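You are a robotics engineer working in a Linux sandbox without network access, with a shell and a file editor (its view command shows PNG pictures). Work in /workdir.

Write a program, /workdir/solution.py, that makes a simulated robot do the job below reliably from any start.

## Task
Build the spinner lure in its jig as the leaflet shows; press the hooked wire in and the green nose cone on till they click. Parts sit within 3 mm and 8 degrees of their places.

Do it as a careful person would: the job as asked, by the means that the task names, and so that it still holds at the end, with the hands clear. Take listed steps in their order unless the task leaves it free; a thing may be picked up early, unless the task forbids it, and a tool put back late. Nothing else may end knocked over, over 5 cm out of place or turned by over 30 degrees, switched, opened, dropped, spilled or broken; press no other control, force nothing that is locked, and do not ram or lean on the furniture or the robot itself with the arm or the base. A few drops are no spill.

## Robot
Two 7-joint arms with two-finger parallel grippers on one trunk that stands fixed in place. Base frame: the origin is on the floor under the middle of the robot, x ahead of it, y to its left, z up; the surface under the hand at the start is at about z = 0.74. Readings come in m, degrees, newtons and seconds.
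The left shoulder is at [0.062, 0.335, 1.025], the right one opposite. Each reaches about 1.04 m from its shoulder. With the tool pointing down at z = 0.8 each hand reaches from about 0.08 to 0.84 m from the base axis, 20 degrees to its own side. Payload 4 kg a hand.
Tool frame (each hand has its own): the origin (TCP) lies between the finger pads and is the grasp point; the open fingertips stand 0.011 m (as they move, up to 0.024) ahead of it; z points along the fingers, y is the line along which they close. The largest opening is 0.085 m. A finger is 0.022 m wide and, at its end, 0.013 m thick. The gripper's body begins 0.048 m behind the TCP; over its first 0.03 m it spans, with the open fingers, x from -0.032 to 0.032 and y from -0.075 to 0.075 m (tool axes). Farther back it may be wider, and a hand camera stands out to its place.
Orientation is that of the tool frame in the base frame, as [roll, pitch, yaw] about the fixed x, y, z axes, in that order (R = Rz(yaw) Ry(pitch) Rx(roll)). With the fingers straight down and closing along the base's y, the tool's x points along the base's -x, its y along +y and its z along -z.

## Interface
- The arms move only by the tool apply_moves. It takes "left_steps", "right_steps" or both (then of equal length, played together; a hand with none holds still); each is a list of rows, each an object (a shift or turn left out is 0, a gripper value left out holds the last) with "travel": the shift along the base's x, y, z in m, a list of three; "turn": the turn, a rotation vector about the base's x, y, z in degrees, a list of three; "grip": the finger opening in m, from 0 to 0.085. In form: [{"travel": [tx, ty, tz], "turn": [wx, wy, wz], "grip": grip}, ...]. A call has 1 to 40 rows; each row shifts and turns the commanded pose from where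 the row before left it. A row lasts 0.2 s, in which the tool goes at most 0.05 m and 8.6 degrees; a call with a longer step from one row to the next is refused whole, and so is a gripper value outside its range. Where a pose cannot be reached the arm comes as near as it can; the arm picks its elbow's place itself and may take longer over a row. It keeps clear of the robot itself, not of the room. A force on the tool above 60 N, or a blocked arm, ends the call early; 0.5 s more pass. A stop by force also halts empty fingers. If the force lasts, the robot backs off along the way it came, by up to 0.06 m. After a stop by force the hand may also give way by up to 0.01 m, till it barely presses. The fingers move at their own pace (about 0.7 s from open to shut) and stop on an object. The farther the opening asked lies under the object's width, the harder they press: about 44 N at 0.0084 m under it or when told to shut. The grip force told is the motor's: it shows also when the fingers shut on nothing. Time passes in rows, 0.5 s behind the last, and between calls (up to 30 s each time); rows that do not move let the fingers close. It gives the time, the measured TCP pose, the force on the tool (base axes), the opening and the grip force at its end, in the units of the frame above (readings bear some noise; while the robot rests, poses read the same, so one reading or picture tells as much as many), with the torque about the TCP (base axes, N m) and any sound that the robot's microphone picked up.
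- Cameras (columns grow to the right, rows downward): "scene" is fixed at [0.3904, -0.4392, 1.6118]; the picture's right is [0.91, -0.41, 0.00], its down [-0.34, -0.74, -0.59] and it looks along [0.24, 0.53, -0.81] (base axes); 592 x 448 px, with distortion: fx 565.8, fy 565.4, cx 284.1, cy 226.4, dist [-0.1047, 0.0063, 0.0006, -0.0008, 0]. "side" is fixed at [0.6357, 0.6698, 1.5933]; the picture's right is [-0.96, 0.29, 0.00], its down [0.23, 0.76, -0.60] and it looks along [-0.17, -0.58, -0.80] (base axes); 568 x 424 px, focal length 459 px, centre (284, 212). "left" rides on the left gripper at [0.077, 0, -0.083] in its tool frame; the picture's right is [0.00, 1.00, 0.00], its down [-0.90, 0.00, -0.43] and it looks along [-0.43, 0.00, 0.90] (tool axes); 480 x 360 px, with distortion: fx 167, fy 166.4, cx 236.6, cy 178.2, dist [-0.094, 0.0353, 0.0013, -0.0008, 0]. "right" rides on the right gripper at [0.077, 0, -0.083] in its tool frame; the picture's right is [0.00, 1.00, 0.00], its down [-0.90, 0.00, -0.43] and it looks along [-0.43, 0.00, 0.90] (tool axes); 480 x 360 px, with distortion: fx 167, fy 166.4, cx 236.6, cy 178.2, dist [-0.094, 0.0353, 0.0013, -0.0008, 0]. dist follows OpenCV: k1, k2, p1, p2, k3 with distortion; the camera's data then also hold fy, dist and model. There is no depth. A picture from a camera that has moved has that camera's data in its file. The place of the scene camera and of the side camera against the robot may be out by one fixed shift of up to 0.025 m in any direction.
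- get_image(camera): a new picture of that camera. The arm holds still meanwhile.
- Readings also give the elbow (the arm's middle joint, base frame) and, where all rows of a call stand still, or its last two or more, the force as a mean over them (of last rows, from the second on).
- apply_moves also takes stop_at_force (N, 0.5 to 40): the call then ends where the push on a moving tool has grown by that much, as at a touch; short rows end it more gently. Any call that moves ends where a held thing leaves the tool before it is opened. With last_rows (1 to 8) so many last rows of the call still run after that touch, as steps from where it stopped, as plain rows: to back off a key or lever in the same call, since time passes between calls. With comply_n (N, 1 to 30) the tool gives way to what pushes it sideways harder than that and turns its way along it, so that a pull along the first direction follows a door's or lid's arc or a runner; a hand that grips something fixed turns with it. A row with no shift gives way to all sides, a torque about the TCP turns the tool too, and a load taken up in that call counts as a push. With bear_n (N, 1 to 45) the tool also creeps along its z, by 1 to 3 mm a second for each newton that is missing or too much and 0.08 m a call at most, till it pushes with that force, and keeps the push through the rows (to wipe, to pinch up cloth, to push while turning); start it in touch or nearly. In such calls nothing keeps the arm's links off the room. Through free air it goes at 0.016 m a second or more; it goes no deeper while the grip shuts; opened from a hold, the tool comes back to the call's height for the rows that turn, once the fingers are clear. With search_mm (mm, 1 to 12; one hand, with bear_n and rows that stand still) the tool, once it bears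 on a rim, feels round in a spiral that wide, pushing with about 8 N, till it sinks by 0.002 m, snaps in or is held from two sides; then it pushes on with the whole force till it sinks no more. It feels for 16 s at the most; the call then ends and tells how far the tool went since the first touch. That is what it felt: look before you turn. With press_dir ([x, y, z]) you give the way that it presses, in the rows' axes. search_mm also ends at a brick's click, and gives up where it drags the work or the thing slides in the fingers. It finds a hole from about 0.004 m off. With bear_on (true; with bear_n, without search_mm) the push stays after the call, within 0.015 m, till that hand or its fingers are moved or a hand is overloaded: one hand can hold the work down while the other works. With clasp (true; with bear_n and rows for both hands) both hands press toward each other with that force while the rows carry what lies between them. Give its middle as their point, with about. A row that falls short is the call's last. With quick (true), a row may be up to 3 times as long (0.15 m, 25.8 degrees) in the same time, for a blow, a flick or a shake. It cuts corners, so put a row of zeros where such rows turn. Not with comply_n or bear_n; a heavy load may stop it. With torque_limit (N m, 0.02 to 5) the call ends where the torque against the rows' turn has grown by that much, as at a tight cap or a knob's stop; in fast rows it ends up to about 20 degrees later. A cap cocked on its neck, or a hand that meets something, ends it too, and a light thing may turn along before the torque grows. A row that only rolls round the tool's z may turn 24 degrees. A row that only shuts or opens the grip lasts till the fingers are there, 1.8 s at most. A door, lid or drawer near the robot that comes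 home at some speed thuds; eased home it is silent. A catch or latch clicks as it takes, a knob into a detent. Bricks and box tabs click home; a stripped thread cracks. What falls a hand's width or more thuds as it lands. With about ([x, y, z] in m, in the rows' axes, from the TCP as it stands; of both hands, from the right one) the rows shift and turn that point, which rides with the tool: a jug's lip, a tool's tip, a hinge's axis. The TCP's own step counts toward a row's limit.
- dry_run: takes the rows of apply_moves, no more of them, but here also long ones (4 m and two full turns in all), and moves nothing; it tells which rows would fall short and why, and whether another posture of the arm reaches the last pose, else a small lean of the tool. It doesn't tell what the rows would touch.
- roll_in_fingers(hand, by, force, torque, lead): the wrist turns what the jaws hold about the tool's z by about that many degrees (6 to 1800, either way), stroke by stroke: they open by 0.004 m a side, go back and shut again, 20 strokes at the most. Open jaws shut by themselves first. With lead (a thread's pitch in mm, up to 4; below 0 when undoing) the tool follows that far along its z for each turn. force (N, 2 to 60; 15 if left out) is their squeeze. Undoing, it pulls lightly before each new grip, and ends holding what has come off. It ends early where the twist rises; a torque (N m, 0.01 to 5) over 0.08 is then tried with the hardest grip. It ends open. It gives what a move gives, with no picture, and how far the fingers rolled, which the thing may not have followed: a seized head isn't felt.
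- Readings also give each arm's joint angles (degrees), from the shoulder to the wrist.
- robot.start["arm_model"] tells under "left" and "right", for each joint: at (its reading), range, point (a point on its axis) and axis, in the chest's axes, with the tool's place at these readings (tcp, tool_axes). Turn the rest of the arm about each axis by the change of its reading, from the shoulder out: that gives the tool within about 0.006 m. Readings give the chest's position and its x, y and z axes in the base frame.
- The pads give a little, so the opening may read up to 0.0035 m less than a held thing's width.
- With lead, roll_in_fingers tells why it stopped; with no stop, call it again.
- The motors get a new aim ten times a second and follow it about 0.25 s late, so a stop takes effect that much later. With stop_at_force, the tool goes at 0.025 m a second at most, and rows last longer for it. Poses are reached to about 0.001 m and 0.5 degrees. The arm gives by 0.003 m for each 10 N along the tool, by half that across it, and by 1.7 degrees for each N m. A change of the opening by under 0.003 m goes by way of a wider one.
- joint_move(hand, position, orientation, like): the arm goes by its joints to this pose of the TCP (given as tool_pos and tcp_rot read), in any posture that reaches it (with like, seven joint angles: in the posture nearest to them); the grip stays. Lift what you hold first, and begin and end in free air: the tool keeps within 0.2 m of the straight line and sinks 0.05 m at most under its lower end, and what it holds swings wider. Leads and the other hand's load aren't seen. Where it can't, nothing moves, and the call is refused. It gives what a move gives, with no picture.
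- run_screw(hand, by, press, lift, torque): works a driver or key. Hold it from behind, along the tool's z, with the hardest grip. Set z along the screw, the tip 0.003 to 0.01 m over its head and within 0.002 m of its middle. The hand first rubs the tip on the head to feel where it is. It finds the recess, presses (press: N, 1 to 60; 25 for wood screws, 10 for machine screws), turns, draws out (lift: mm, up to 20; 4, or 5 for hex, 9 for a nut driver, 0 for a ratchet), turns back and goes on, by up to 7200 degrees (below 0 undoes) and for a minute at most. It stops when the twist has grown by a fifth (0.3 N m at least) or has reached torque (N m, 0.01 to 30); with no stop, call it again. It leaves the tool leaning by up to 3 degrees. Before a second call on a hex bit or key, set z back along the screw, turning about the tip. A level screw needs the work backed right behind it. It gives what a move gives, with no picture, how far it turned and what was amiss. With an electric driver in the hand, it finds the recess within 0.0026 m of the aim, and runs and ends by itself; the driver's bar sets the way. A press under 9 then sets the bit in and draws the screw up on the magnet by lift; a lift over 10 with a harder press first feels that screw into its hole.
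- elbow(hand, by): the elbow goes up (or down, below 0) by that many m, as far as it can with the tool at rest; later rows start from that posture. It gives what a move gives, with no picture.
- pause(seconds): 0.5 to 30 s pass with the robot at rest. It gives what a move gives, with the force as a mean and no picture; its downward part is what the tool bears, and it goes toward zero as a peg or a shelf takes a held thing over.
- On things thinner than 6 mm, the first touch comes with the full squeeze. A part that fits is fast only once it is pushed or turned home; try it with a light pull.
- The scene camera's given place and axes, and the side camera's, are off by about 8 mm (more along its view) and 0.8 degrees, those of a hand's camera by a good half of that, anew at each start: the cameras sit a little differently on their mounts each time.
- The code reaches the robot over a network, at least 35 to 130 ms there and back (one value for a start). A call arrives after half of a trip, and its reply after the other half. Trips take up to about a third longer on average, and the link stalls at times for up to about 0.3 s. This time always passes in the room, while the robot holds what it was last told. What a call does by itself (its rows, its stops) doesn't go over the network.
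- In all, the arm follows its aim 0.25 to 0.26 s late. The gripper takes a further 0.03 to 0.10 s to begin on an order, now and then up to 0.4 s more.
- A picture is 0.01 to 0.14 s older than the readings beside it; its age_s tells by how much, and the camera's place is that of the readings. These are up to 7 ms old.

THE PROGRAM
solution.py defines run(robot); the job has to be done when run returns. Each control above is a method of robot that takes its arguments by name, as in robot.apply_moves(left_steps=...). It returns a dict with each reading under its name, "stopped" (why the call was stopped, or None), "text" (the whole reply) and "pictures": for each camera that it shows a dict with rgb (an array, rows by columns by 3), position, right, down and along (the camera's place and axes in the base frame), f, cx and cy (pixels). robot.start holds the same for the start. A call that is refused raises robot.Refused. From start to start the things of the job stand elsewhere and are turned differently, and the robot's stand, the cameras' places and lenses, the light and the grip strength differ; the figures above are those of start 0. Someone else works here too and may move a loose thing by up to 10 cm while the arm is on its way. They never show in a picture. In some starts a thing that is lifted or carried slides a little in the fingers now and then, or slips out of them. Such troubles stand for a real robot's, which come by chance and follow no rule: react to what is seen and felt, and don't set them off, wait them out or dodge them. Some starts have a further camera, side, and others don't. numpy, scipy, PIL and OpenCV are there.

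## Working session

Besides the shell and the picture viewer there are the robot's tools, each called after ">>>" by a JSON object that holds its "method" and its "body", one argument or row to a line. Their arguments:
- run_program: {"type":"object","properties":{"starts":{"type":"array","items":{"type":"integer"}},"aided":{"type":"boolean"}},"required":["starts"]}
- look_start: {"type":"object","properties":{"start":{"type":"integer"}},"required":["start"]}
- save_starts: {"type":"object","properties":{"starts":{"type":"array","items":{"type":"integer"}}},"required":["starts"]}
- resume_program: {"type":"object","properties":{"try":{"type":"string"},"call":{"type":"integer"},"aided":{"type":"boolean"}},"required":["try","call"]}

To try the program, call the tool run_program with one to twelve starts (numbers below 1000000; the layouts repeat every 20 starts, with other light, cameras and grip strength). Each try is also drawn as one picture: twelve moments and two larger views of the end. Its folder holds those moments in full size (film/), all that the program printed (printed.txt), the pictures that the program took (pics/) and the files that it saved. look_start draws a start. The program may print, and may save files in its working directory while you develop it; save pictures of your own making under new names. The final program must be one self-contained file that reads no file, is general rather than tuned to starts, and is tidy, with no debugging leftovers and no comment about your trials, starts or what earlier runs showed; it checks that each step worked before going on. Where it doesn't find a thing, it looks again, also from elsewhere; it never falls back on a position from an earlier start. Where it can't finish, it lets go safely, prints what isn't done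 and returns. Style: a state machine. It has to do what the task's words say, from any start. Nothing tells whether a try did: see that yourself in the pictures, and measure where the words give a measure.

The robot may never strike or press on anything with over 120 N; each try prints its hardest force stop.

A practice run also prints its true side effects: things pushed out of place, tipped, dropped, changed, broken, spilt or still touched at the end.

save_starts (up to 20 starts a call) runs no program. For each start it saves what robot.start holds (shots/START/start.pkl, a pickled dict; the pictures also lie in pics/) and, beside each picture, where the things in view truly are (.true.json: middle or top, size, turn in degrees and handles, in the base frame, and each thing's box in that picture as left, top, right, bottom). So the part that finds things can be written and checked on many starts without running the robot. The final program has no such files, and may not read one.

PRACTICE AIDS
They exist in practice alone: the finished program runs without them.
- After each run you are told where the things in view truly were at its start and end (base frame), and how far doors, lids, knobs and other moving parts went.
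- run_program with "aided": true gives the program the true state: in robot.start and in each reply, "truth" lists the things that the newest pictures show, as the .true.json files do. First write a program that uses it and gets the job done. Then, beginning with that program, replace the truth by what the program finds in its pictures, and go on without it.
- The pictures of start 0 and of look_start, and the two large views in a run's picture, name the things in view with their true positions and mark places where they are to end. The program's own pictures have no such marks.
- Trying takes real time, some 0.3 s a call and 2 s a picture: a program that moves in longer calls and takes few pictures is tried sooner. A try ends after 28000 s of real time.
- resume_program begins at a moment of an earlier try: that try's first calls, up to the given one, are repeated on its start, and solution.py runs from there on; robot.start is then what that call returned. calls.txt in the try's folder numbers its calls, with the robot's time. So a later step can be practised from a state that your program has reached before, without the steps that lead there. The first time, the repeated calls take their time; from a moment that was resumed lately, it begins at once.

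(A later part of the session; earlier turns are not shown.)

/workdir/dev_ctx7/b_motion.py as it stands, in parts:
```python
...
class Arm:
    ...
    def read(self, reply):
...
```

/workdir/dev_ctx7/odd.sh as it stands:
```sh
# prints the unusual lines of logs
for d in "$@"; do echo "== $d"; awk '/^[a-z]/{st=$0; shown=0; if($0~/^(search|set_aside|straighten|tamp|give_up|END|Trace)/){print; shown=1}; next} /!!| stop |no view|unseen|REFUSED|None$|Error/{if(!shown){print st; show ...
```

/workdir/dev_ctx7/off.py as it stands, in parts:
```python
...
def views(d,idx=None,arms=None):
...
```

>>> {"method": "run_program", "body": {
  "starts": [85,92,93,94,95,96,97,98,99,100],
  "aided": true
}}

```text
start 85: the program ran to its end; ended at 1365 s after 715 calls; force stops 0; side effects: none; picture: runs/028_start85/film.png
truly, at the start (base frame, m): lure skirt middle [0.312, 0.182, 0.762], turned -126.0 degrees; brass lure body middle [0.536, -0.003, 0.754], turned 161.0 degrees; red bead middle [0.562, 0.155, 0.747], turned -139.0 degrees; lure propeller middle [0.453, 0.021, 0.747], turned 157.0 degrees; yellow bead middle [0.338, 0.395, 0.746], turned -105.0 degrees; hooked wire middle [0.515, 0.375, 0.743], turned 85.0 degrees; nose cone middle [0.378, 0.081, 0.763], turned -142.0 degrees; lure jig middle [0.41, -0.165, 0.766], turned -90.0 degrees; lure leaflet middle [0.738, 0.035, 0.873], turned -78.0 degrees; lure parts board middle [0.42, 0.195, 0.761], turned -90.0 degrees
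truly, at the end (base frame, m): lure skirt middle [0.41, -0.151, 0.837], turned -66.0 degrees; brass lure body middle [0.41, -0.152, 0.864], turned 174.0 degrees; red bead middle [0.411, -0.152, 0.885], turned -166.0 degrees; lure propeller middle [0.41, -0.151, 0.9], turned 92.0 degrees; yellow bead middle [0.41, -0.151, 0.913], turned -73.0 degrees; hooked wire middle [0.41, -0.163, 0.843], turned -92.0 degrees; nose cone middle [0.41, -0.152, 0.935], turned -88.0 degrees; blue beaded hook middle [0.412, -0.476, 0.756], turned -96.0 degrees; yellow beaded hook middle [0.327, -0.458, 0.756], turned -82.0 degrees; red beaded hook middle [0.509, -0.462, 0.756], turned -76.0 degrees; yellow rig braid middle [0.341, -0.563, 0.75]; blue rig braid middle [0.421, -0.578, 0.75]; rig parts board middle [0.42, -0.575, 0.747], turned -90.0 degrees; yellow lead weight middle [0.346, -0.647, 0.757], turned -104.0 degrees; lure jig middle [0.41, -0.165, 0.766], turned -90.0 degrees; lure parts board middle [0.418, 0.193, 0.761], turned -90.0 degrees
The hooked wire is in place.
The orange skirt is in place.
The brass body is in place.
The red bead is in place.
The propeller is in place.
The yellow bead is in place.
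The nose cone is in place.
The lure is built.

start 92: the program ran to its end; ended at 1141 s after 634 calls; force stops 0; side effects: none; picture: runs/028_start92/film.png
truly, at the start (base frame, m): lure skirt middle [0.392, 0.151, 0.762], turned 139.0 degrees; brass lure body middle [0.502, -0.063, 0.754], turned -162.0 degrees; red bead middle [0.424, -0.057, 0.756], turned 144.0 degrees; lure propeller middle [0.435, 0.273, 0.747], turned 164.0 degrees; yellow bead middle [0.506, 0.236, 0.746], turned 113.0 degrees; hooked wire middle [0.277, 0.207, 0.75], turned -100.0 degrees; nose cone middle [0.5, 0.028, 0.754], turned -94.0 degrees; lure parts board middle [0.356, 0.07, 0.761], turned -92.0 degrees; lure jig middle [0.36, -0.265, 0.766], turned -90.0 degrees; lure leaflet middle [0.705, -0.032, 0.873], turned -76.0 degrees
truly, at the end (base frame, m): lure skirt middle [0.392, 0.153, 0.762], turned 139.0 degrees; brass lure body middle [0.502, -0.063, 0.754], turned -162.0 degrees; red bead middle [0.427, -0.059, 0.756], turned 143.0 degrees; lure propeller middle [0.435, 0.273, 0.747], turned 164.0 degrees; yellow bead middle [0.506, 0.236, 0.746], turned 113.0 degrees; hooked wire middle [0.28, 0.091, 0.751], turned -129.0 degrees; nose cone middle [0.5, 0.028, 0.754], turned -94.0 degrees; lure parts board middle [0.355, 0.072, 0.761], turned -92.0 degrees; lure jig middle [0.36, -0.265, 0.766], turned -90.0 degrees; blue beaded hook middle [0.363, -0.576, 0.756], turned -96.0 degrees; red beaded hook middle [0.459, -0.562, 0.756], turned -76.0 degrees; yellow beaded hook middle [0.277, -0.558, 0.756], turned -82.0 degrees; yellow rig braid middle [0.291, -0.663, 0.75]; rig parts board middle [0.37, -0.675, 0.747], turned -90.0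 degrees; blue rig braid middle [0.371, -0.678, 0.75]; red rig braid middle [0.458, -0.669, 0.75]
Setback: the fingers met something over the hooked wire.
Setback: the fingers met something over the hooked wire.
Setback: the hooked wire no longer lies where it was seen.
Not done: fitting the hooked wire, fitting the orange skirt, fitting the brass body, fitting the red bead, fitting the propeller, fitting the yellow bead, fitting the nose cone.

start 93: the program ran to its end; ended at 692 s after 384 calls; force stops 0; side effects: none; picture: runs/028_start93/film.png
truly, at the start (base frame, m): lure skirt middle [0.389, 0.264, 0.762], turned -14.0 degrees; brass lure body middle [0.464, 0.176, 0.763], turned 57.0 degrees; red bead middle [0.444, 0.256, 0.756], turned 89.0 degrees; lure propeller middle [0.362, 0.161, 0.756], turned 161.0 degrees; yellow bead middle [0.225, 0.196, 0.746], turned -150.0 degrees; hooked wire middle [0.537, 0.058, 0.743], turned 0.0 degrees; nose cone middle [0.458, 0.386, 0.754], turned 16.0 degrees; lure jig middle [0.36, -0.165, 0.766], turned -90.0 degrees; lure parts board middle [0.37, 0.195, 0.761], turned -90.0 degrees; lure leaflet middle [0.729, -0.065, 0.873], turned -84.0 degrees
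truly, at the end (base frame, m): lure skirt middle [0.36, -0.152, 0.837], turned 42.0 degrees; brass lure body middle [0.36, -0.152, 0.864], turned 74.0 degrees; red bead middle [0.36, -0.152, 0.885], turned -106.0 degrees; lure propeller middle [0.36, -0.153, 0.9], turned -91.0 degrees; yellow bead middle [0.36, -0.152, 0.913], turned -46.0 degrees; hooked wire middle [0.36, -0.163, 0.843], turned -90.0 degrees; nose cone middle [0.36, -0.152, 0.935], turned 85.0 degrees; blue beaded hook middle [0.362, -0.476, 0.756], turned -96.0 degrees; red beaded hook middle [0.459, -0.462, 0.756], turned -76.0 degrees; yellow beaded hook middle [0.277, -0.458, 0.756], turned -82.0 degrees; blue rig braid middle [0.37, -0.578, 0.75]; rig parts board middle [0.37, -0.575, 0.747], turned -90.0 degrees; red rig braid middle [0.458, -0.569, 0.75]; yellow rig braid middle [0.29, -0.563, 0.75]; yellow lead weight middle [0.296, -0.647, 0.757], turned -104.0 degrees; lure parts board middle [0.369, 0.197, 0.761], turned -90.0 degrees
The hooked wire is in place.
The orange skirt is in place.
The brass body is in place.
The red bead is in place.
The propeller is in place.
The yellow bead is in place.
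The nose cone is in place.
The lure is built.

start 94: the program ran to its end; ended at 865 s after 490 calls; force stops 0; side effects: none; picture: runs/028_start94/film.png
truly, at the start (base frame, m): lure skirt middle [0.267, 0.228, 0.753], turned -77.0 degrees; brass lure body middle [0.373, 0.29, 0.754], turned -34.0 degrees; red bead middle [0.608, 0.212, 0.747], turned 85.0 degrees; lure propeller middle [0.383, -0.073, 0.749], turned 73.0 degrees; yellow bead middle [0.496, -0.083, 0.746], turned 18.0 degrees; hooked wire middle [0.282, 0.083, 0.747], turned 99.0 degrees; nose cone middle [0.497, 0.253, 0.763], turned -157.0 degrees; lure jig middle [0.41, -0.265, 0.766], turned -90.0 degrees; lure parts board middle [0.42, 0.095, 0.761], turned -90.0 degrees; lure leaflet middle [0.684, -0.051, 0.873], turned -90.0 degrees
truly, at the end (base frame, m): lure skirt middle [0.41, -0.251, 0.837], turned 16.0 degrees; brass lure body middle [0.411, -0.252, 0.864], turned -15.0 degrees; red bead middle [0.411, -0.252, 0.885], turned 84.0 degrees; lure propeller middle [0.411, -0.252, 0.9], turned 92.0 degrees; yellow bead middle [0.41, -0.252, 0.913], turned 37.0 degrees; hooked wire middle [0.41, -0.262, 0.843], turned -92.0 degrees; nose cone middle [0.411, -0.251, 0.935], turned -90.0 degrees; blue beaded hook middle [0.413, -0.576, 0.756], turned -96.0 degrees; yellow beaded hook middle [0.327, -0.558, 0.756], turned -82.0 degrees; red beaded hook middle [0.509, -0.562, 0.756], turned -76.0 degrees; yellow rig braid middle [0.341, -0.663, 0.75]; blue rig braid middle [0.421, -0.678, 0.75]; rig parts board middle [0.42, -0.675, 0.747], turned -90.0 degrees; yellow lead weight middle [0.346, -0.747, 0.757], turned -104.0 degrees; lure jig middle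 [0.41, -0.264, 0.766], turned -90.0 degrees; lure parts board middle [0.42, 0.096, 0.761], turned -90.0 degrees
The hooked wire is in place.
The orange skirt is in place.
The brass body is in place.
Setback: the left arm was stopped: None.
The red bead is in place.
Setback: the left arm was stopped: stopped (left hand): the held thing left the tool; the commanded pose is now the measured one.
The propeller is in place.
The yellow bead is in place.
The nose cone is in place.
The lure is built.

start 95: the program ran to its end; ended at 669 s after 398 calls; force stops 0; side effects: none; picture: runs/028_start95/film.png
truly, at the start (base frame, m): lure skirt middle [0.504, -0.063, 0.753], turned 113.0 degrees; brass lure body middle [0.415, 0.037, 0.763], turned -32.0 degrees; red bead middle [0.276, 0.08, 0.756], turned -148.0 degrees; lure propeller middle [0.477, 0.123, 0.747], turned 55.0 degrees; yellow bead middle [0.23, 0.24, 0.755], turned -81.0 degrees; hooked wire middle [0.432, 0.279, 0.747], turned -38.0 degrees; nose cone middle [0.487, 0.045, 0.754], turned 42.0 degrees; lure leaflet middle [0.648, -0.096, 0.873], turned -88.0 degrees; lure jig middle [0.36, -0.265, 0.766], turned -90.0 degrees; lure parts board middle [0.33, 0.105, 0.761], turned -90.0 degrees; red beaded hook middle [0.459, -0.562, 0.756], turned -76.0 degrees
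truly, at the end (base frame, m): lure skirt middle [0.361, -0.251, 0.837], turned 52.0 degrees; brass lure body middle [0.361, -0.251, 0.864], turned -2.0 degrees; red bead middle [0.361, -0.251, 0.885], turned -89.0 degrees; lure propeller middle [0.361, -0.251, 0.9], turned 91.0 degrees; yellow bead middle [0.361, -0.251, 0.913], turned 22.0 degrees; hooked wire middle [0.361, -0.262, 0.843], turned -91.0 degrees; nose cone middle [0.361, -0.251, 0.935], turned -90.0 degrees; blue beaded hook middle [0.363, -0.576, 0.756], turned -96.0 degrees; red beaded hook middle [0.459, -0.562, 0.756], turned -76.0 degrees; yellow beaded hook middle [0.277, -0.558, 0.756], turned -82.0 degrees; blue rig braid middle [0.371, -0.678, 0.75]; rig parts board middle [0.37, -0.675, 0.747], turned -90.0 degrees; yellow rig braid middle [0.291, -0.663, 0.75]; yellow lead weight middle [0.296, -0.747, 0.757], turned -104.0 degrees; lure jig middle [0.361, -0.264, 0.766], turned -89.0 degrees; red lead weight middle [0.461, -0.757, 0.757], turned -95.0 degrees
The hooked wire is in place.
The orange skirt is in place.
The brass body is in place.
The red bead is in place.
The propeller is in place.
The yellow bead is in place.
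The nose cone is in place.
The lure is built.

start 96: the program ran to its end; ended at 192 s after 77 calls; force stops 0; side effects: none; picture: runs/028_start96/film.png
truly, at the start (base frame, m): lure skirt middle [0.226, 0.252, 0.753], turned -114.0 degrees; brass lure body middle [0.51, 0.001, 0.754], turned 39.0 degrees; red bead middle [0.274, 0.326, 0.747], turned 94.0 degrees; lure propeller middle [0.52, 0.059, 0.747], turned 76.0 degrees; yellow bead middle [0.349, 0.033, 0.755], turned -65.0 degrees; hooked wire middle [0.252, 0.052, 0.75], turned 105.0 degrees; nose cone middle [0.383, 0.008, 0.763], turned -135.0 degrees; lure jig middle [0.36, -0.215, 0.766], turned -90.0 degrees; red beaded hook middle [0.459, -0.512, 0.756], turned -76.0 degrees; blue beaded hook middle [0.362, -0.526, 0.756], turned -96.0 degrees; lure parts board middle [0.37, 0.145, 0.761], turned -90.0 degrees; lure leaflet middle [0.698, 0.081, 0.873], turned -75.0 degrees; red rig braid middle [0.458, -0.619, 0.75]; yellow beaded hook middle [0.277, -0.508, 0.756], turned -82.0 degrees; blue rig braid middle [0.37, -0.628, 0.75]; rig parts board middle [0.37, -0.625, 0.747], turned -90.0 degrees
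truly, at the end (base frame, m): lure skirt middle [0.226, 0.252, 0.753], turned -114.0 degrees; brass lure body middle [0.51, 0.001, 0.754], turned 39.0 degrees; red bead middle [0.274, 0.326, 0.747], turned 94.0 degrees; lure propeller middle [0.52, 0.059, 0.747], turned 76.0 degrees; yellow bead middle [0.349, 0.033, 0.755], turned -65.0 degrees; hooked wire middle [0.252, 0.052, 0.75], turned 105.0 degrees; nose cone middle [0.383, 0.008, 0.763], turned -135.0 degrees; lure jig middle [0.36, -0.215, 0.766], turned -90.0 degrees; blue beaded hook middle [0.362, -0.526, 0.756], turned -96.0 degrees; red beaded hook middle [0.459, -0.512, 0.756], turned -76.0 degrees; yellow beaded hook middle [0.277, -0.508, 0.756], turned -82.0 degrees; lure parts board middle [0.37, 0.145, 0.761], turned -90.0 degrees; blue rig braid middle [0.37, -0.628, 0.75]; rig parts board middle [0.37, -0.625, 0.747], turned -90.0 degrees; red rig braid middle [0.458, -0.619, 0.75]; yellow rig braid middle [0.29, -0.613, 0.75]
Setback: the hooked wire is not to be seen.
Setback: the hooked wire is not to be seen.
Setback: the hooked wire is not to be seen.
Setback: the hooked wire is not to be seen.
Not done: fitting the hooked wire, fitting the orange skirt, fitting the brass body, fitting the red bead, fitting the propeller, fitting the yellow bead, fitting the nose cone.

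start 97: the program ran to its end; ended at 911 s after 526 calls; force stops 0; side effects: none; picture: runs/028_start97/film.png
truly, at the start (base frame, m): lure skirt middle [0.661, 0.038, 0.762], turned -82.0 degrees; brass lure body middle [0.409, -0.104, 0.754], turned 129.0 degrees; red bead middle [0.481, -0.026, 0.756], turned -138.0 degrees; lure propeller middle [0.362, 0.057, 0.747], turned 163.0 degrees; yellow bead middle [0.595, 0.251, 0.746], turned -179.0 degrees; hooked wire middle [0.464, 0.042, 0.75], turned -59.0 degrees; nose cone middle [0.652, 0.092, 0.763], turned -112.0 degrees; lure jig middle [0.51, -0.315, 0.766], turned -90.0 degrees; lure parts board middle [0.552, 0.057, 0.761], turned -84.0 degrees
truly, at the end (base frame, m): lure skirt middle [0.51, -0.302, 0.837], turned -78.0 degrees; brass lure body middle [0.51, -0.301, 0.864], turned -106.0 degrees; red bead middle [0.51, -0.301, 0.885], turned -106.0 degrees; lure propeller middle [0.51, -0.302, 0.9], turned -89.0 degrees; yellow bead middle [0.51, -0.302, 0.913], turned -167.0 degrees; hooked wire middle [0.51, -0.313, 0.843], turned -90.0 degrees; nose cone middle [0.51, -0.302, 0.935], turned -74.0 degrees; yellow beaded hook middle [0.427, -0.608, 0.756], turned -82.0 degrees; blue beaded hook middle [0.513, -0.625, 0.756], turned -96.0 degrees; yellow rig braid middle [0.441, -0.713, 0.75]; blue rig braid middle [0.521, -0.728, 0.75]; rig parts board middle [0.52, -0.725, 0.747], turned -90.0 degrees; red beaded hook middle [0.609, -0.612, 0.756], turned -76.0 degrees; yellow lead weight middle [0.446, -0.797, 0.757], turned -104.0 degrees; red rig braid middle [0.608, -0.719, 0.75]; lure jig middle [0.51, -0.315, 0.766], turned -90.0 degrees
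Setback: the fingers met something over the hooked wire.
The hooked wire is in place.
The orange skirt is in place.
Setback: the brass body has left the left hand.
The brass body is in place.
The red bead is in place.
The propeller is in place.
Setback: the yellow bead cannot be brought over the wire.
The yellow bead is in place.
The nose cone is in place.
The lure is built.

start 98: the program ran to its end; ended at 911 s after 532 calls; force stops 0; side effects: none; picture: runs/028_start98/film.png
truly, at the start (base frame, m): lure skirt middle [0.449, -0.081, 0.762], turned 48.0 degrees; brass lure body middle [0.553, -0.156, 0.754], turned 135.0 degrees; red bead middle [0.588, -0.104, 0.749], turned 80.0 degrees; lure propeller middle [0.562, 0.196, 0.756], turned 152.0 degrees; yellow bead middle [0.498, 0.006, 0.755], turned -82.0 degrees; hooked wire middle [0.647, 0.158, 0.743], turned 164.0 degrees; nose cone middle [0.499, 0.09, 0.763], turned 146.0 degrees; lure parts board middle [0.459, 0.038, 0.761], turned -90.0 degrees; lure jig middle [0.51, -0.315, 0.766], turned -90.0 degrees; lure leaflet middle [0.782, -0.276, 0.873], turned -107.0 degrees
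truly, at the end (base frame, m): lure skirt middle [0.51, -0.302, 0.837], turned 82.0 degrees; brass lure body middle [0.51, -0.302, 0.864], turned -105.0 degrees; red bead middle [0.511, -0.302, 0.885], turned -128.0 degrees; lure propeller middle [0.51, -0.302, 0.9], turned 91.0 degrees; yellow bead middle [0.511, -0.302, 0.913], turned -52.0 degrees; hooked wire middle [0.51, -0.313, 0.843], turned -90.0 degrees; nose cone middle [0.51, -0.302, 0.935], turned 87.0 degrees; yellow beaded hook middle [0.427, -0.608, 0.756], turned -82.0 degrees; blue beaded hook middle [0.513, -0.625, 0.756], turned -96.0 degrees; yellow rig braid middle [0.441, -0.713, 0.75]; blue rig braid middle [0.521, -0.728, 0.75]; rig parts board middle [0.52, -0.725, 0.747], turned -90.0 degrees; red beaded hook middle [0.609, -0.612, 0.756], turned -76.0 degrees; yellow lead weight middle [0.446, -0.797, 0.757], turned -104.0 degrees; lure parts board middle [0.459, 0.038, 0.761], turned -90.0 degrees; red rig braid middle [0.608, -0.719, 0.75]
The hooked wire is in place.
The orange skirt is in place.
Setback: the brass body has left the left hand.
The brass body is in place.
Setback: the red bead has left the left hand.
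The red bead is in place.
The propeller is in place.
The yellow bead is in place.
The nose cone is in place.
The lure is built.

start 99: the program ran to its end; ended at 685 s after 380 calls; force stops 0; side effects: none; picture: runs/028_start99/film.png
truly, at the start (base frame, m): lure skirt middle [0.404, -0.03, 0.753], turned 84.0 degrees; brass lure body middle [0.489, 0.201, 0.763], turned 36.0 degrees; red bead middle [0.554, 0.159, 0.747], turned 45.0 degrees; lure propeller middle [0.624, 0.205, 0.747], turned -1.0 degrees; yellow bead middle [0.425, 0.021, 0.755], turned -152.0 degrees; hooked wire middle [0.315, 0.063, 0.749], turned 164.0 degrees; nose cone middle [0.256, 0.078, 0.754], turned 146.0 degrees; lure jig middle [0.41, -0.215, 0.766], turned -90.0 degrees; lure leaflet middle [0.765, -0.04, 0.873], turned -95.0 degrees; lure parts board middle [0.42, 0.145, 0.761], turned -90.0 degrees; red beaded hook middle [0.509, -0.512, 0.756], turned -76.0 degrees; blue beaded hook middle [0.412, -0.526, 0.756], turned -96.0 degrees
truly, at the end (base frame, m): lure skirt middle [0.41, -0.201, 0.837], turned 101.0 degrees; brass lure body middle [0.41, -0.202, 0.864], turned -140.0 degrees; red bead middle [0.411, -0.201, 0.885], turned 100.0 degrees; lure propeller middle [0.411, -0.202, 0.9], turned -90.0 degrees; yellow bead middle [0.411, -0.201, 0.913], turned -121.0 degrees; hooked wire middle [0.41, -0.212, 0.843], turned -90.0 degrees; nose cone middle [0.41, -0.201, 0.935], turned -92.0 degrees; blue beaded hook middle [0.412, -0.526, 0.756], turned -96.0 degrees; yellow beaded hook middle [0.327, -0.508, 0.756], turned -82.0 degrees; red beaded hook middle [0.509, -0.512, 0.756], turned -76.0 degrees; yellow rig braid middle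 [0.34, -0.613, 0.75]; blue rig braid middle [0.42, -0.628, 0.75]; rig parts board middle [0.42, -0.625, 0.747], turned -90.0 degrees; red rig braid middle [0.508, -0.619, 0.75]; yellow lead weight middle [0.346, -0.697, 0.757], turned -104.0 degrees; lure jig middle [0.41, -0.214, 0.766], turned -89.0 degrees
The hooked wire is in place.
The orange skirt is in place.
The brass body is in place.
The red bead is in place.
The propeller is in place.
The yellow bead is in place.
The nose cone is in place.
The lure is built.

start 100: the program ran to its end; ended at 641 s after 345 calls; force stops 0; side effects: none; picture: runs/028_start100/film.png
truly, at the start (base frame, m): lure skirt middle [0.514, 0.304, 0.762], turned -109.0 degrees; brass lure body middle [0.547, 0.376, 0.763], turned 143.0 degrees; red bead middle [0.463, 0.43, 0.747], turned 51.0 degrees; lure propeller middle [0.577, 0.426, 0.747], turned -157.0 degrees; yellow bead middle [0.542, 0.058, 0.746], turned -83.0 degrees; hooked wire middle [0.404, 0.323, 0.75], turned 66.0 degrees; nose cone middle [0.669, 0.253, 0.754], turned -156.0 degrees; lure jig middle [0.51, -0.115, 0.766], turned -90.0 degrees; lure parts board middle [0.52, 0.245, 0.761], turned -90.0 degrees
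truly, at the end (base frame, m): lure skirt middle [0.51, -0.101, 0.837], turned -107.0 degrees; brass lure body middle [0.51, -0.102, 0.864], turned 135.0 degrees; red bead middle [0.51, -0.102, 0.886], turned 51.0 degrees; lure propeller middle [0.577, 0.426, 0.747], turned -157.0 degrees; yellow bead middle [0.6, 0.065, 0.746], turned -82.0 degrees; hooked wire middle [0.51, -0.113, 0.843], turned -90.0 degrees; nose cone middle [0.669, 0.253, 0.754], turned -156.0 degrees; yellow beaded hook middle [0.427, -0.408, 0.756], turned -82.0 degrees; blue beaded hook middle [0.512, -0.426, 0.756], turned -96.0 degrees; yellow rig braid middle [0.44, -0.513, 0.75]; rig parts board middle [0.52, -0.525, 0.747], turned -90.0 degrees; red beaded hook middle [0.609, -0.412, 0.756], turned -76.0 degrees; yellow lead weight middle [0.446, -0.597, 0.757], turned -104.0 degrees; red rig braid middle [0.608, -0.519, 0.75]; lure jig middle [0.51, -0.115, 0.766], turned -90.0 degrees; blue lead weight middle [0.52, -0.622, 0.757], turned -80.0 degrees
The hooked wire is in place.
The orange skirt is in place.
Setback: the left arm was stopped: stopped (left hand): the held thing left the tool; the commanded pose is now the measured one.
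The brass body is in place.
The red bead is in place.
Setback: the fingers have no way to the propeller.
Setback: the fingers have no way to the propeller.
Setback: the fingers have no way to the propeller.
Setback: the fingers have no way to the propeller.
Not done: fitting the propeller, fitting the yellow bead, fitting the nose cone.
```

```bash
cd /workdir/runs; cut -c1-190 028_start96/log.txt | head -24; echo; cut -c1-150 028_start92/log.txt | sed 's/ cpu[0-9]*//' | head -75
```

```text
find_workplace:hooked wire c0 p0 t0 cpu1
  board [  25. -750.    0.] 5.0 jig [ 9.4 -3.6 -0. ] 0.1 leaflets [array([0.75, 0.09, 0.83]), array([ 0.77, -0.79,  0.83])]
calibrate_hands:hooked wire c6 p4 t18 cpu8
    no view left [ 0.395 -0.605  0.749] [ -90 -102  -78]
    no view left [ 0.395 -0.755  0.749] [ -90 -102  -78]
    no view left [ 0.395 -0.685  0.749] [-25 -37 -13]
    no view left [ 0.395 -0.525  0.749] [10 -2 22]
  places(1) hook None | oran None | bras [-217.3 -681.4    6.5] tilt 0/0 | red  [ 167.1 -842.3   16.5] tilt 0/180 | prop [-173.7 -575.3   12. ] yaw 5 tilt 31/0 | yell [ -55.  -707.2    0.6] 
  board [  12.8 -870.5    0. ] -1.4 holder [ 0.07  -0.767  0.017] [3, 5]
locate:hooked wire c16 p8 t44 cpu18
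  at None search
search:hooked wire c16 p8 t44 cpu18
    no view left [ 0.383 -0.595  0.749] [ -90 -102  -78]
    no view left [ 0.383 -0.725  0.749] [ -90 -102  -78]
    no view left [ 0.383 -0.875  0.749] [ -90 -102  -78]
    no view left [ 0.383 -0.805  0.749] [-25 -37 -13]
    no view left [ 0.383 -0.645  0.749] [10 -2 22]
  places(1) hook None | oran None | bras [-216.5 -677.4    3.6] tilt 77/0 | red  [ 166.7 -842.4   16.7] tilt 0/180 | prop [-173.7 -575.3   12. ] yaw 5 tilt 31/0 | yell [ -55.  -707.2    0.6]
    no view left [ 0.214 -0.845  0.74 ] [-180 -160 -140]
    no view left [ 0.584 -0.845  0.74 ] [-180 -160 -140]
    no view left [ 0.584 -0.575  0.74 ] [-180 -160 -140]
  places(7) hook None
  !! the hooked wire is not to be seen
recover:hooked wire c32 p15 t91 cpu39

find_workplace:hooked wire c0 p0 t0
  board [-1.2  5.   0. ] 2.0 jig [332.7 123.5   0. ] 18.6 leaflets [array([ 0.75, -0.01,  0.83]), array([ 0.77, -0.86,  0.83])]
calibrate_hands:hooked wire c6 p4 t7
  places(5) hook [-1.   0.9 -1.3] dir -0.9 tilt -0.0 roll -0 | oran [ 0.1 -0.   0.2] tilt 0/0 | bras [-0.1  0.   0.6] tilt 0/0 | red  [-0.1 -0.4  1.3]
  board [-0.   0.4  0. ] -0.2 holder [0.055 0.105 0.017] [7, 5]
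locate:hooked wire c26 p12 t51
  at [ 0.2 -0.3 -1.6] dir 0.1 tilt 0.7 roll -9 pick
pick:hooked wire c34 p14 t91
set_aside:hooked wire c34 p14 t91
  grasp l cost 1.3 open 19/3 head 169 tilt 0 [21.9 -0.  22.3]
  gap 2.7 [ 0.1 -0.1  0. ]
  laid [ 0.  -0.3  2. ] dir -0.7 tilt -1.3 roll -9 lean 91
locate:hooked wire c53 p15 t118
  at [ 0.8 -0.6 -2.3] dir 0.3 tilt 0.2 roll -11 pick
pick:hooked wire c64 p17 t136
set_aside:hooked wire c64 p17 t136
  grasp l cost 2.3 open 19/3 head -179 tilt 0 [22.   0.  22.2]
  gap 3.0 [ 0.7 -0.8  0.1]
  laid [0.8 0.4 2.3] dir -0.4 tilt 0.4 roll -1 lean 92
locate:hooked wire c81 p18 t162
  at [ 0.7 -0.9 -2.2] dir -0.0 tilt 0.6 roll -8 pick
pick:hooked wire c90 p20 t177
set_aside:hooked wire c90 p20 t177
  grasp l cost 2.8 open 19/3 head -179 tilt 0 [22.   0.  22.5]
  gap 2.9 [ 0.3 -0.5 -1.8]
  laid [ 0.4 -0.4  3.1] dir 0.1 tilt 0.6 roll -3 lean 93
locate:hooked wire c105 p21 t202
  at [ 0.2 -1.7  0.3] dir 1.1 tilt -0.4 roll -8 pick
pick:hooked wire c114 p23 t216
set_aside:hooked wire c114 p23 t216
  grasp l cost 0.7 open 28/12 head -159 tilt 0 [-5.   0.  20.2]
  gap 11.8 [ 0.7 -0.7  1. ]
    l stop  short 2.0 F [0.2 1.3 0.6] load [302.2 -30.  757.5] 
  laid [-0.7 -0.1  5.1] dir -0.7 tilt -2.4 roll -3 lean 92
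locate:hooked wire c132 p24 t245
  at [-0.3 -0.5  0.2] dir 0.0 tilt -0.8 roll -7 pick
pick:hooked wire c140 p26 t259
set_aside:hooked wire c140 p26 t259
  grasp l cost 1.3 open 19/3 head -179 tilt 0 [22.   0.  20.9]
  gap 2.7 [0.5 0.5 0.2]
  laid [0.5 1.  4.8] dir -2.1 tilt -6.6 roll -7 lean 88
locate:hooked wire c155 p27 t284
  at [ 0.7 -1.2 -0.6] dir 0.5 tilt -1.8 roll -6 pick
pick:hooked wire c163 p29 t298
set_aside:hooked wire c163 p29 t298
  grasp l cost 1.6 open 19/3 head -178 tilt 0 [22.  -0.  21.9]
  gap 2.8 [ 0.2  0.7 -0.8]
  laid [0.9 1.4 4.9] dir -1.5 tilt 0.2 roll -1 lean 93
locate:hooked wire c180 p30 t323
  at [ 0.4 -0.4 -0.9] dir 0.1 tilt 0.4 roll -5 pick
pick:hooked wire c189 p32 t338
set_aside:hooked wire c189 p32 t338
  grasp l cost 2.0 open 19/3 head -178 tilt 0 [22.  -0.  22.4]
  gap 2.6 [ 0.   1.1 -0.9]
  laid [0.9 1.2 4.6] dir -1.1 tilt -4.5 roll -5 lean 88
locate:hooked wire c203 p33 t362
  at [ 1.1 -1.2 -0.8] dir 0.9 tilt -1.4 roll -12 pick
pick:hooked wire c211 p35 t376
set_aside:hooked wire c211 p35 t376
  grasp l cost 1.9 open 19/3 head -178 tilt 0 [22.  -0.  21.7]
  gap 2.9 [-0.2  0.4  0.4]
  laid [0.4 1.5 3.5] dir -1.8 tilt -0.6 roll -2 lean 91
locate:hooked wire c228 p36 t404
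  at [ 0.  -0.9 -1.7] dir -0.4 tilt 0.6 roll -7 pick
pick:hooked wire c236 p38 t417
set_aside:hooked wire c236 p38 t417
  grasp l cost 2.1 open 19/3 head -179 tilt 0 [22.   0.  22.1]
  gap 2.5 [-0.2  0.3  0.5]
  laid [-1.3 -0.1  3.8] dir -0.7 tilt -0.4 roll -2 lean 93
locate:hooked wire c253 p39 t444
  at [ 0.2  0.2 -1.5] dir 0.5 tilt -0.0 roll -23 pick
pick:hooked wire c262 p41 t460
set_aside:hooked wire c262 p41 t460
  grasp l cost 1.0 open 28/12 head 140 tilt 0 [ 0.   0.  19.7]
  gap 11.5 [0.1 0.1 0.3]
```

```bash
cd /workdir/dev; sed -n 1,119p e_wire.py
```

```text
# ------------------------------------------------------------ the hooked wire
# Its frame has the origin in the collar, z toward the tip and x toward the hook's point.

WIRE_RADIUS, COLLAR_RADIUS, COLLAR_HALF = 0.0015, 0.006, 0.007
WIRE_TIP, WIRE_FOOT, BEND = 0.1145, -0.0605, 0.013


def wire_sketch():
    """Points along the wire's middle with their tangents, the shaft's first."""
    knee = WIRE_FOOT + WIRE_RADIUS + BEND
    shaft = np.r_[np.arange(knee + 0.004, -0.01, 0.004), np.arange(0.012, WIRE_TIP - 0.001, 0.004)]
    leg = np.arange(knee + 0.004, -0.013, 0.004)
    bend = np.radians(np.arange(0, 181, 15))
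    points = np.vstack([np.outer(shaft, UP), np.outer(leg, UP) + 2 * BEND * EX,
                        np.column_stack([BEND - BEND * np.cos(bend), 0 * bend, knee - BEND * np.sin(bend)])])
    tangents = np.vstack([np.tile(UP, (len(shaft) + len(leg), 1)),
                          np.column_stack([np.sin(bend), 0 * bend, -np.cos(bend)])])
    return points, tangents, len(shaft)


WIRE_POINTS, WIRE_TANGENTS, SHAFT_POINTS = wire_sketch()
WIRE_BALLS = np.vstack([np.column_stack([WIRE_POINTS, np.full(len(WIRE_POINTS), 0.002)]),
                        [[0, 0, z, COLLAR_RADIUS + 0.001] for z in (-0.004, 0.004)],
                        [[0, 0, WIRE_TIP - 0.001, 0.002], [2 * BEND, 0, -0.012, 0.002]]])


def shifted(image, dx, dy):
    return cv2.warpAffine(image, np.array([[1, 0, dx], [0, 1, dy]], float), image.shape[1::-1],
                          borderMode=cv2.BORDER_REPLICATE)


def stands_out(core, one_side, other_side):
    """How much a thing differs, in the same way, from what lies on both sides of it."""
    return np.sqrt(np.clip(np.sum((core - one_side) * (core - other_side), -1), 0, None)) / (core.mean(-1) + 25)


def line_field(rgb):
    """For each pixel, how plainly a thin line runs there, as a vector at twice the angle of its normal."""
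    smooth, field = blur(rgb, 0.6), 0
    for direction in range(0, 180, 30):
        dx, dy, _ = level(direction)
        lines = np.maximum(*(stands_out(smooth, shifted(smooth, width * dx, width * dy),
                                        shifted(smooth, -width * dx, -width * dy)) for width in (2.0, 3.4)))
        field = field + lines[..., None] * level(2 * direction)[:2].astype(np.float32)
    field = blur(field, 0.6)
    field *= (norm(field) / (norm(field) ** 2 + 0.1 ** 2))[..., None]
    return 0.5 * field + 0.8 * blur(field, 1.8)


def doubled(tangents):
    x, y = tangents[..., 0], tangents[..., 1]
    return np.stack([y * y - x * x, -2 * x * y], -1) / np.maximum(x * x + y * y, 1e-18)[..., None]


def along_field(view, maker, points, tangents, places, axes):
    """How well a map of directions agrees with each point of a model's lines, at many poses."""
    pixels = view.project(placed(points, places, axes))
    steps = view.project(placed(points + 1e-4 * tangents, places, axes)) - pixels
    return np.sum(sample(view.map(maker), pixels) * doubled(steps), -1)


def overall(sections):
    """A mean of some sections' scores that is high only where all of them are."""
    return np.exp(np.log(np.maximum(sections, -0.1) + 0.15).mean(1)) - 0.15


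def distinctness(score, pose, slide):
    """How much better a thing fits at a pose than slid to either side. A mere straight edge fits all along."""
    scores = score(pose.out(np.outer([0, -1, -0.5, 0.5, 1], slide)), np.tile(pose.R, (5, 1, 1)))
    return scores[0] - scores[1:].mean()


def darkness(rgb):
    """Where the picture is a dark grey, against what lies round about."""
    bright = blur(rgb.max(-1), 0.8)
    ground = blur(cv2.morphologyEx(bright, cv2.MORPH_CLOSE, np.ones((21, 21))), 2)
    return np.clip((0.85 - (bright + 5) / (ground + 5)) / 0.35, 0, 1)


def wire_score(views, pose, hook=True):
    """A measure, for poses near the given one, of how well the pictures show the wire there, or its shaft alone."""
    count = len(WIRE_POINTS) if hook else SHAFT_POINTS
    points, tangents = WIRE_POINTS[:count:2], WIRE_TANGENTS[:count:2]
    collar = np.outer([-0.004, 0, 0.004], UP)
    kinds = np.r_[np.digitize(points[:, 2], [0, 0.06]) + 3 * (points[:, 0] > 0.001) + (points[:, 0] > 0.025), 5, 5, 5]
    sections = kinds[:, None] == np.unique(kinds)
    seen = [view.sees(pose.out(np.vstack([points, collar]))) * min(view.scale(pose.p) / 800, 1.5) for view in views]
    weights = np.sum(seen, 0) @ sections + 2

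    def score(places, axes):
        total = np.zeros((len(places), len(weights)))
        for view, weight in zip(views, seen):
            if weight.any():
                total += np.hstack([along_field(view, line_field, points, tangents, places, axes),
                                    sample(view.map(darkness), view.project(placed(collar, places, axes)))]) * weight @ sections
        return overall((total + 0.3) / weights)

    return score


def match_wire(view, pose, reach):
    sideways = unit(np.cross(UP, pose.into(view.camera.p)))
    points = np.vstack([WIRE_POINTS, np.zeros((2, 3))])
    tangents = np.vstack([WIRE_TANGENTS, UP, sideways])
    radii = np.r_[np.full(len(WIRE_POINTS), WIRE_RADIUS), COLLAR_RADIUS, COLLAR_HALF]
    weights = np.r_[np.ones(len(WIRE_POINTS)), 3, 6]
    keep = view.sees(pose.out(points), 4)
    spots, tangents = pose.out(points[keep]), tangents[keep] @ pose.R.T
    pixels, normals = outline_normals(view, spots, tangents, tangents)
    half = (radii[keep] * view.scale(spots))[:, None, None]
    steps = np.arange(-reach - 0.5, reach + 0.51, 0.5)
    way = normals[:, None]

    def band(offset):
        middle = pixels[:, None] + (steps[:, None] + offset) * way
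        return np.mean([sample(view.rgb, middle + k * way[..., ::-1] * [0.8, -0.8]) for k in (-1, 1)], 0)

    inner = np.maximum(0.4 * half, half - 1.1)
    core, sides = (band(-inner) + band(inner)) / 2, (band(-half - 1.1), band(half + 1.1))
```

```bash
cd /workdir/dev; cat d_fixed.py
```

```text
# ------------------------------------- the board, the jig and the leaflets
# The board's and the jig's frames lie in their tops, with y along their length.
# A leaflet's frame lies in the middle of its foot, with x pointing to its back.

BOARD_SIZE = np.array([0.22, 0.32, 0.009])
HOLDER_SIZE, HOLDER_PLACE = np.array([0.025, 0.05, 0.034]), np.array([0.055, 0.105, 0.017])
PLATE_SIZE, JIG_HEIGHT = np.array([0.09, 0.12, 0.0144]), 0.052
LEAFLET_SIZE, LEAFLET_LEAN = np.array([0.17, 0.42, 0.30]), turn(EY, 28)


def warmth(rgb):
    return (rgb[..., 0] - rgb[..., 2]) / (rgb.sum(-1) + 20)


def lightness(rgb):
    return np.log((blur(rgb.min(-1), 0.7) + 5) / (np.median(rgb.min(-1)) + 5))


def level_grid(low, high, z, step):
    x, y = np.meshgrid(np.arange(low[0], high[0], step), np.arange(low[1], high[1], step), indexing="ij")
    return np.stack([x, y, np.full(x.shape, z)], -1)


def mosaic(views, maker, grid, least=0.3):
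    """The mean of a map over the pictures that see each point of a grid; near pictures count more."""
    total, count = 0, 0
    for view in views:
        seen = view.sees(grid, 5) * np.clip(view.scale(grid) / 800, 0, 1) ** 2
        total, count = total + seen * sample(view.map(maker), view.project(grid)), count + seen
    return (total / (count + least)).astype(np.float32)


def summits(image, apart, count):
    """Rows and columns of the highest local peaks."""
    places = np.argwhere((image == ndimage.maximum_filter(image, 2 * apart + 1)) & (image > 0))
    return places[np.argsort(-image[tuple(places.T)])[:count]]


def rectangle(size, count):
    """Points round a level rectangle, with their tangents and outward normals."""
    spread = np.linspace(-0.47, 0.47, count)[:, None]
    sides = [(EX, EY), (EY, EX), (-EX, EY), (-EY, EX)]
    points = np.vstack([(out / 2 + spread * along) * [*size[:2], 0] for out, along in sides])
    return points, np.repeat([s[1] for s in sides], count, 0), np.repeat([s[0] for s in sides], count, 0)


def find_edges(image, grid, sides, headings, count):
    """Poses, the best first, at which a mosaic falls outward over all the sides (points, normals) of a shape."""
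    step = grid[1, 0, 0] - grid[0, 0, 0]
    half = int(max(norm(points).max() for points, _ in sides) / step) + 5

    def fall(points, outward, R):
        kernel = np.zeros((2 * half + 1, 2 * half + 1), np.float32)
        for offset in (-3, -2, -1, 1, 2, 3):
            cells = np.round((points / step + offset * outward) @ R.T).astype(int) + half
            np.add.at(kernel, (cells[:, 0], cells[:, 1]), -np.sign(offset) / (3 * len(points)))
        return cv2.filter2D(image, -1, kernel)

    scores = np.array([np.min([fall(*side, turn(UP, heading)) for side in sides], 0) for heading in headings])
    return [(Pose(grid[row, column], turn(UP, headings[scores[:, row, column].argmax()])), scores[:, row, column].max())
            for row, column in summits(scores.max(0), half // 2, count)]


def find_rectangles(image, grid, size, count):
    points, _, outward = rectangle(size, 30)
    return find_edges(image, grid, list(zip(np.split(points, 4), np.split(outward, 4))), range(-90, 90, 5), count)


def tan(rgb):
    return rgb[..., 0] - rgb[..., 2]


def match_board(view, board, reach):
    """The far edges of the board's top."""
    points, tangents, outward = rectangle(BOARD_SIZE, 40)
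    keep = view.sees(board.out(points), 3 + reach) & (np.sum((board.into(view.camera.p) - points) * outward, 1) < 0.01)
    pixels, normals = outline_normals(view, board.out(points[keep]), tangents[keep] @ board.R.T, outward[keep] @ board.R.T)
    edges, strength = falling_edges(view.map(tan), pixels, normals, reach)
    return points[keep], edges, normals, 1.0 * (strength > 0.4 * np.median(np.r_[strength, 1]))


def find_board(views, table_z):
    """The top of the wooden board that has the size of the lure's parts board, or None."""
    grid = level_grid((0.05, -0.9), (1.0, 0.9), table_z + BOARD_SIZE[2], 0.005)
    found = find_rectangles(mosaic(views, warmth, grid, 0.01), grid, BOARD_SIZE, 1)
    return found[0][0] if found and found[0][1] > 0.05 else None


def fit_board(views, board):
    return fit(views, board, match_board, (12, 8, 4, 2), [0.01, 0.01, 1e-5, 1e-5, 1e-5, 0.1])[0]


def board_sides(views, board):
    """For each side of the board that the pictures see, along how much of it they show wood inside and none outside."""
    points, _, outward = rectangle(BOARD_SIZE, 40)
    inside, outside = board.out(points - 0.005 * outward), board.out(points + 0.012 * outward)
    seen = np.array([view.sees(inside, 4) & view.sees(outside, 4) & (view.scale(inside) > 500) for view in views])
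    falls = np.array([sample(view.map(warmth), view.project(inside)) - sample(view.map(warmth), view.project(outside))
                      for view in views])
    return [np.mean(side_falls[side] > 0.05) for side, side_falls in zip(np.split(seen, 4, 1), np.split(falls, 4, 1))
            if side.sum() > 15]


def calibrate(arm, views, board):
    """Fit the board's top and the lens's place on the hand to the board's edges in several views."""
    prior = np.r_[np.full(3, 0.006), np.full(3, 0.012), 0.1]

    def model(x):
        return board.nudged([*x[:2], 0, 0, 0, x[2]]), LENS.nudged(x[3:9])

    def misfit(x):
        top, lens = model(x)
        return np.concatenate([(np.sum((view.project(top.out(points), view.tool @ lens) - edges) * normals, 1) + x[9])[good > 0]
                               for view, (points, edges, normals, good) in zip(views, found)] + [0.3 * x[3:] / prior])

    x = np.zeros(10)
    for reach in (12, 8, 4, 2.5, 2):
        top, arm.lens = model(x)
        found = [match_board(view, top, reach) for view in views]
        x = least_squares(misfit, x, loss="cauchy", f_scale=max(0.3, reach / 8), x_scale=1e-3, max_nfev=25).x
    top, arm.lens = model(x)
    return top, np.median(np.abs(misfit(x)))


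def shade(rgb):
    return -rgb.mean(-1)


def match_plate(view, jig, reach):
    """The outline of the jig's dark plate: its top's far edges and its foot's near ones."""
    points, tangents, outward = rectangle(PLATE_SIZE, 20)
    eye = jig.into(view.camera.p)
    near = np.sum((eye - points) * outward, 1) > 0
    points = points + np.outer(np.where(near, 0.003, PLATE_SIZE[2]) - JIG_HEIGHT, UP)
    crossings = points + (eye - points) * (np.linspace(-0.035, 0, 8)[:, None, None] - points[:, 2:]) / (eye[2] - points[:, 2:])
    keep = view.sees(jig.out(points), 3 + reach) & ~np.all(np.abs(crossings[..., :2]) < [0.014, 0.029], -1).any(0)
    pixels, normals = outline_normals(view, jig.out(points[keep]), tangents[keep] @ jig.R.T, outward[keep] @ jig.R.T)
    edges, strength = falling_edges(view.map(shade), pixels, normals, reach)
    contrast = strength / (10 - sample(view.map(shade), edges))
    return points[keep], edges, normals, np.clip(contrast / 0.15 - 0.4, 0, 1) * np.where(near[keep], 0.4, 1)


def fit_jig(views, jig, slack=0.003):
    """The jig's pose near a guess, and how much of its outline the pictures show there."""
    reaches = (8, 4, 2, 1.5) if slack > 0.004 else (4, 2, 1.5)
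    jig, agreeing = fit(views, jig, match_plate, reaches, [slack, slack, 1e-4, 1e-5, 1e-5, 15 * slack])
    return jig, agreeing.sum() / 40


def find_jig(views, table_z):
    """The jig's pose, or None."""
    grid = level_grid((0.1, -0.7), (0.9, 0.7), table_z + 0.008, 0.004)
    found = find_rectangles(-mosaic(views, lightness, grid, 0.01), grid, PLATE_SIZE, 3)
    fits = [fit_jig(views, pose.moved((JIG_HEIGHT - 0.008) * UP), 0.008) for pose, score in found if score > 0.12]
    jig, seen = max(fits, key=lambda result: result[1], default=(None, 0))
    return jig if seen > 0.8 else None


def leaflet_outline(count):
    """Points along a leaflet's foot and up its flanks, with their tangents and outward normals."""
    _, width, height = LEAFLET_SIZE
    face, counts = LEAFLET_LEAN[:, 2], [4 * count, count, count]
    foot = np.outer(np.linspace(-0.48, 0.48, 4 * count), width * EY)
    flank = np.outer(np.linspace(0.03, 0.6, count), height * face)
    return (np.vstack([foot, flank + width / 2 * EY, flank - width / 2 * EY]),
            np.repeat([EY, face, face], counts, 0), np.repeat([-face, EY, -EY], counts, 0))


def match_leaflet(view, leaflet, reach):
    points, tangents, outward = leaflet_outline(10)
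    keep = view.sees(leaflet.out(points), 3 + reach, solid=False)
    pixels, normals = outline_normals(view, leaflet.out(points[keep]), tangents[keep] @ leaflet.R.T, outward[keep] @ leaflet.R.T)
    edges, strength = falling_edges(view.map(lightness), pixels, normals, reach)
    return points[keep], edges, normals, np.clip(strength / 0.15 - 0.5, 0, 1)


def fit_leaflet(views, leaflet):
    return fit(views, leaflet, match_leaflet, (14, 8, 4, 2), [0.01, 0.01, 1e-5, 1e-5, 1e-5, 0.03])[0]


def find_leaflets(views, table_z):
    """The poses of the leaflets that stand on the table, facing the robot."""
    points, _, outward = leaflet_outline(6)
    inside, outside = points - 0.008 * outward, points + 0.01 * unit(outward * [1, 1, 0])
    grid = level_grid((0.3, -1.1), (1.15, 0.8), table_z, 0.006)
    leaflets = []
    for seed, _ in find_edges(mosaic(views, lightness, grid, 0.01), grid, [(points[:24], -EX)], range(-44, 45, 4), 8):
        seen = np.array([view.sees(seed.out(points), 6) for view in views])
        seen = seen / np.maximum(seen.sum(0), 1)

        def score(places, axes):
            falls = sum(weight * np.clip(sample(view.map(lightness), view.project(placed(inside, places, axes)))
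                                         - sample(view.map(lightness), view.project(placed(outside, places, axes))),
                                         -0.6, 0.6) for view, weight in zip(views, seen))
            return np.sqrt(np.clip(falls[:, :24].mean(1), 0, 1) * np.clip(falls[:, 24:].mean(1) + 0.02, 0, 1))

        best, pose = climb(score, seed, [0.008, 0.05, 0, 0, 0, 0.04], 8, 160)
        leaflets.append((best, pose))
    kept = []
    for best, pose in sorted(leaflets, key=lambda result: -result[0]):
        if best > 0.2 and all(norm(pose.p - other.p) > 0.3 for other in kept):
            kept.append(pose)
    return kept


def find_holder(views, board):
    """The wooden block on the board: it stands in one of two corners, and has a dark slot."""
    slot = np.outer(np.linspace(-0.012, 0.012, 7), EY) + HOLDER_SIZE[2] / 2 * UP
    places = [board @ Pose(HOLDER_PLACE * [side, side, 1]) for side in (1, -1)]
    return min(places, key=lambda place: mosaic(views, lightness, place.out(slot)).mean())


class Ground:
    """The stretch of table round the parts board and the jig, where loose parts may lie."""

    def __init__(self, board, jig, table_z):
        self.table_z = table_z
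        self.low = np.minimum(board.p[:2] - [0.3, 0.33], jig.p[:2] - [0.2, 0.255])
        self.high = np.maximum(board.p[:2] + [0.33, 0.3], jig.p[:2] + 0.2)

    def grid(self, height, step=0.002):
        return level_grid(self.low, self.high, self.table_z + height, step)

    def under(self, z):
        """The height of the table or of the board, whichever is nearer."""
        return self.table_z + BOARD_SIZE[2] * (z > self.table_z + BOARD_SIZE[2] / 2)
```

```bash
cd /workdir/dev; cat > /tmp/a6.py <<'E'
exec(open('/workdir/dev/off.py').read())
rows=[]
for d in ('028_start92','028_start96'):
    V=views(d,range(4)); rows.append(np.hstack([cv2.resize(np.clip(v.rgb*min(2.5,140/np.percentile(v.rgb,60)),0,255).astype(np.uint8),(420,315)) for v in V]))
cv2.imwrite('/tmp/m.png',np.vstack(rows)[...,::-1])
E
python3 /tmp/a6.py; cd ../runs; grep -h "  board .*jig" 0[12]*/log.txt | sed 's/leaflets.*//; s/[][]/ /g' | awk '{d=sqrt($2*$2+$3*$3); e=sqrt($7*$7+$8*$8); n++; if(d>25||e>25) print} END{print n}'
```

```text
  board  -1.2  5.   0.   2.0 jig  332.7 123.5   0.   18.6 
  board    25. -750.    0.  5.0 jig   9.4 -3.6 -0.   0.1 
63
```

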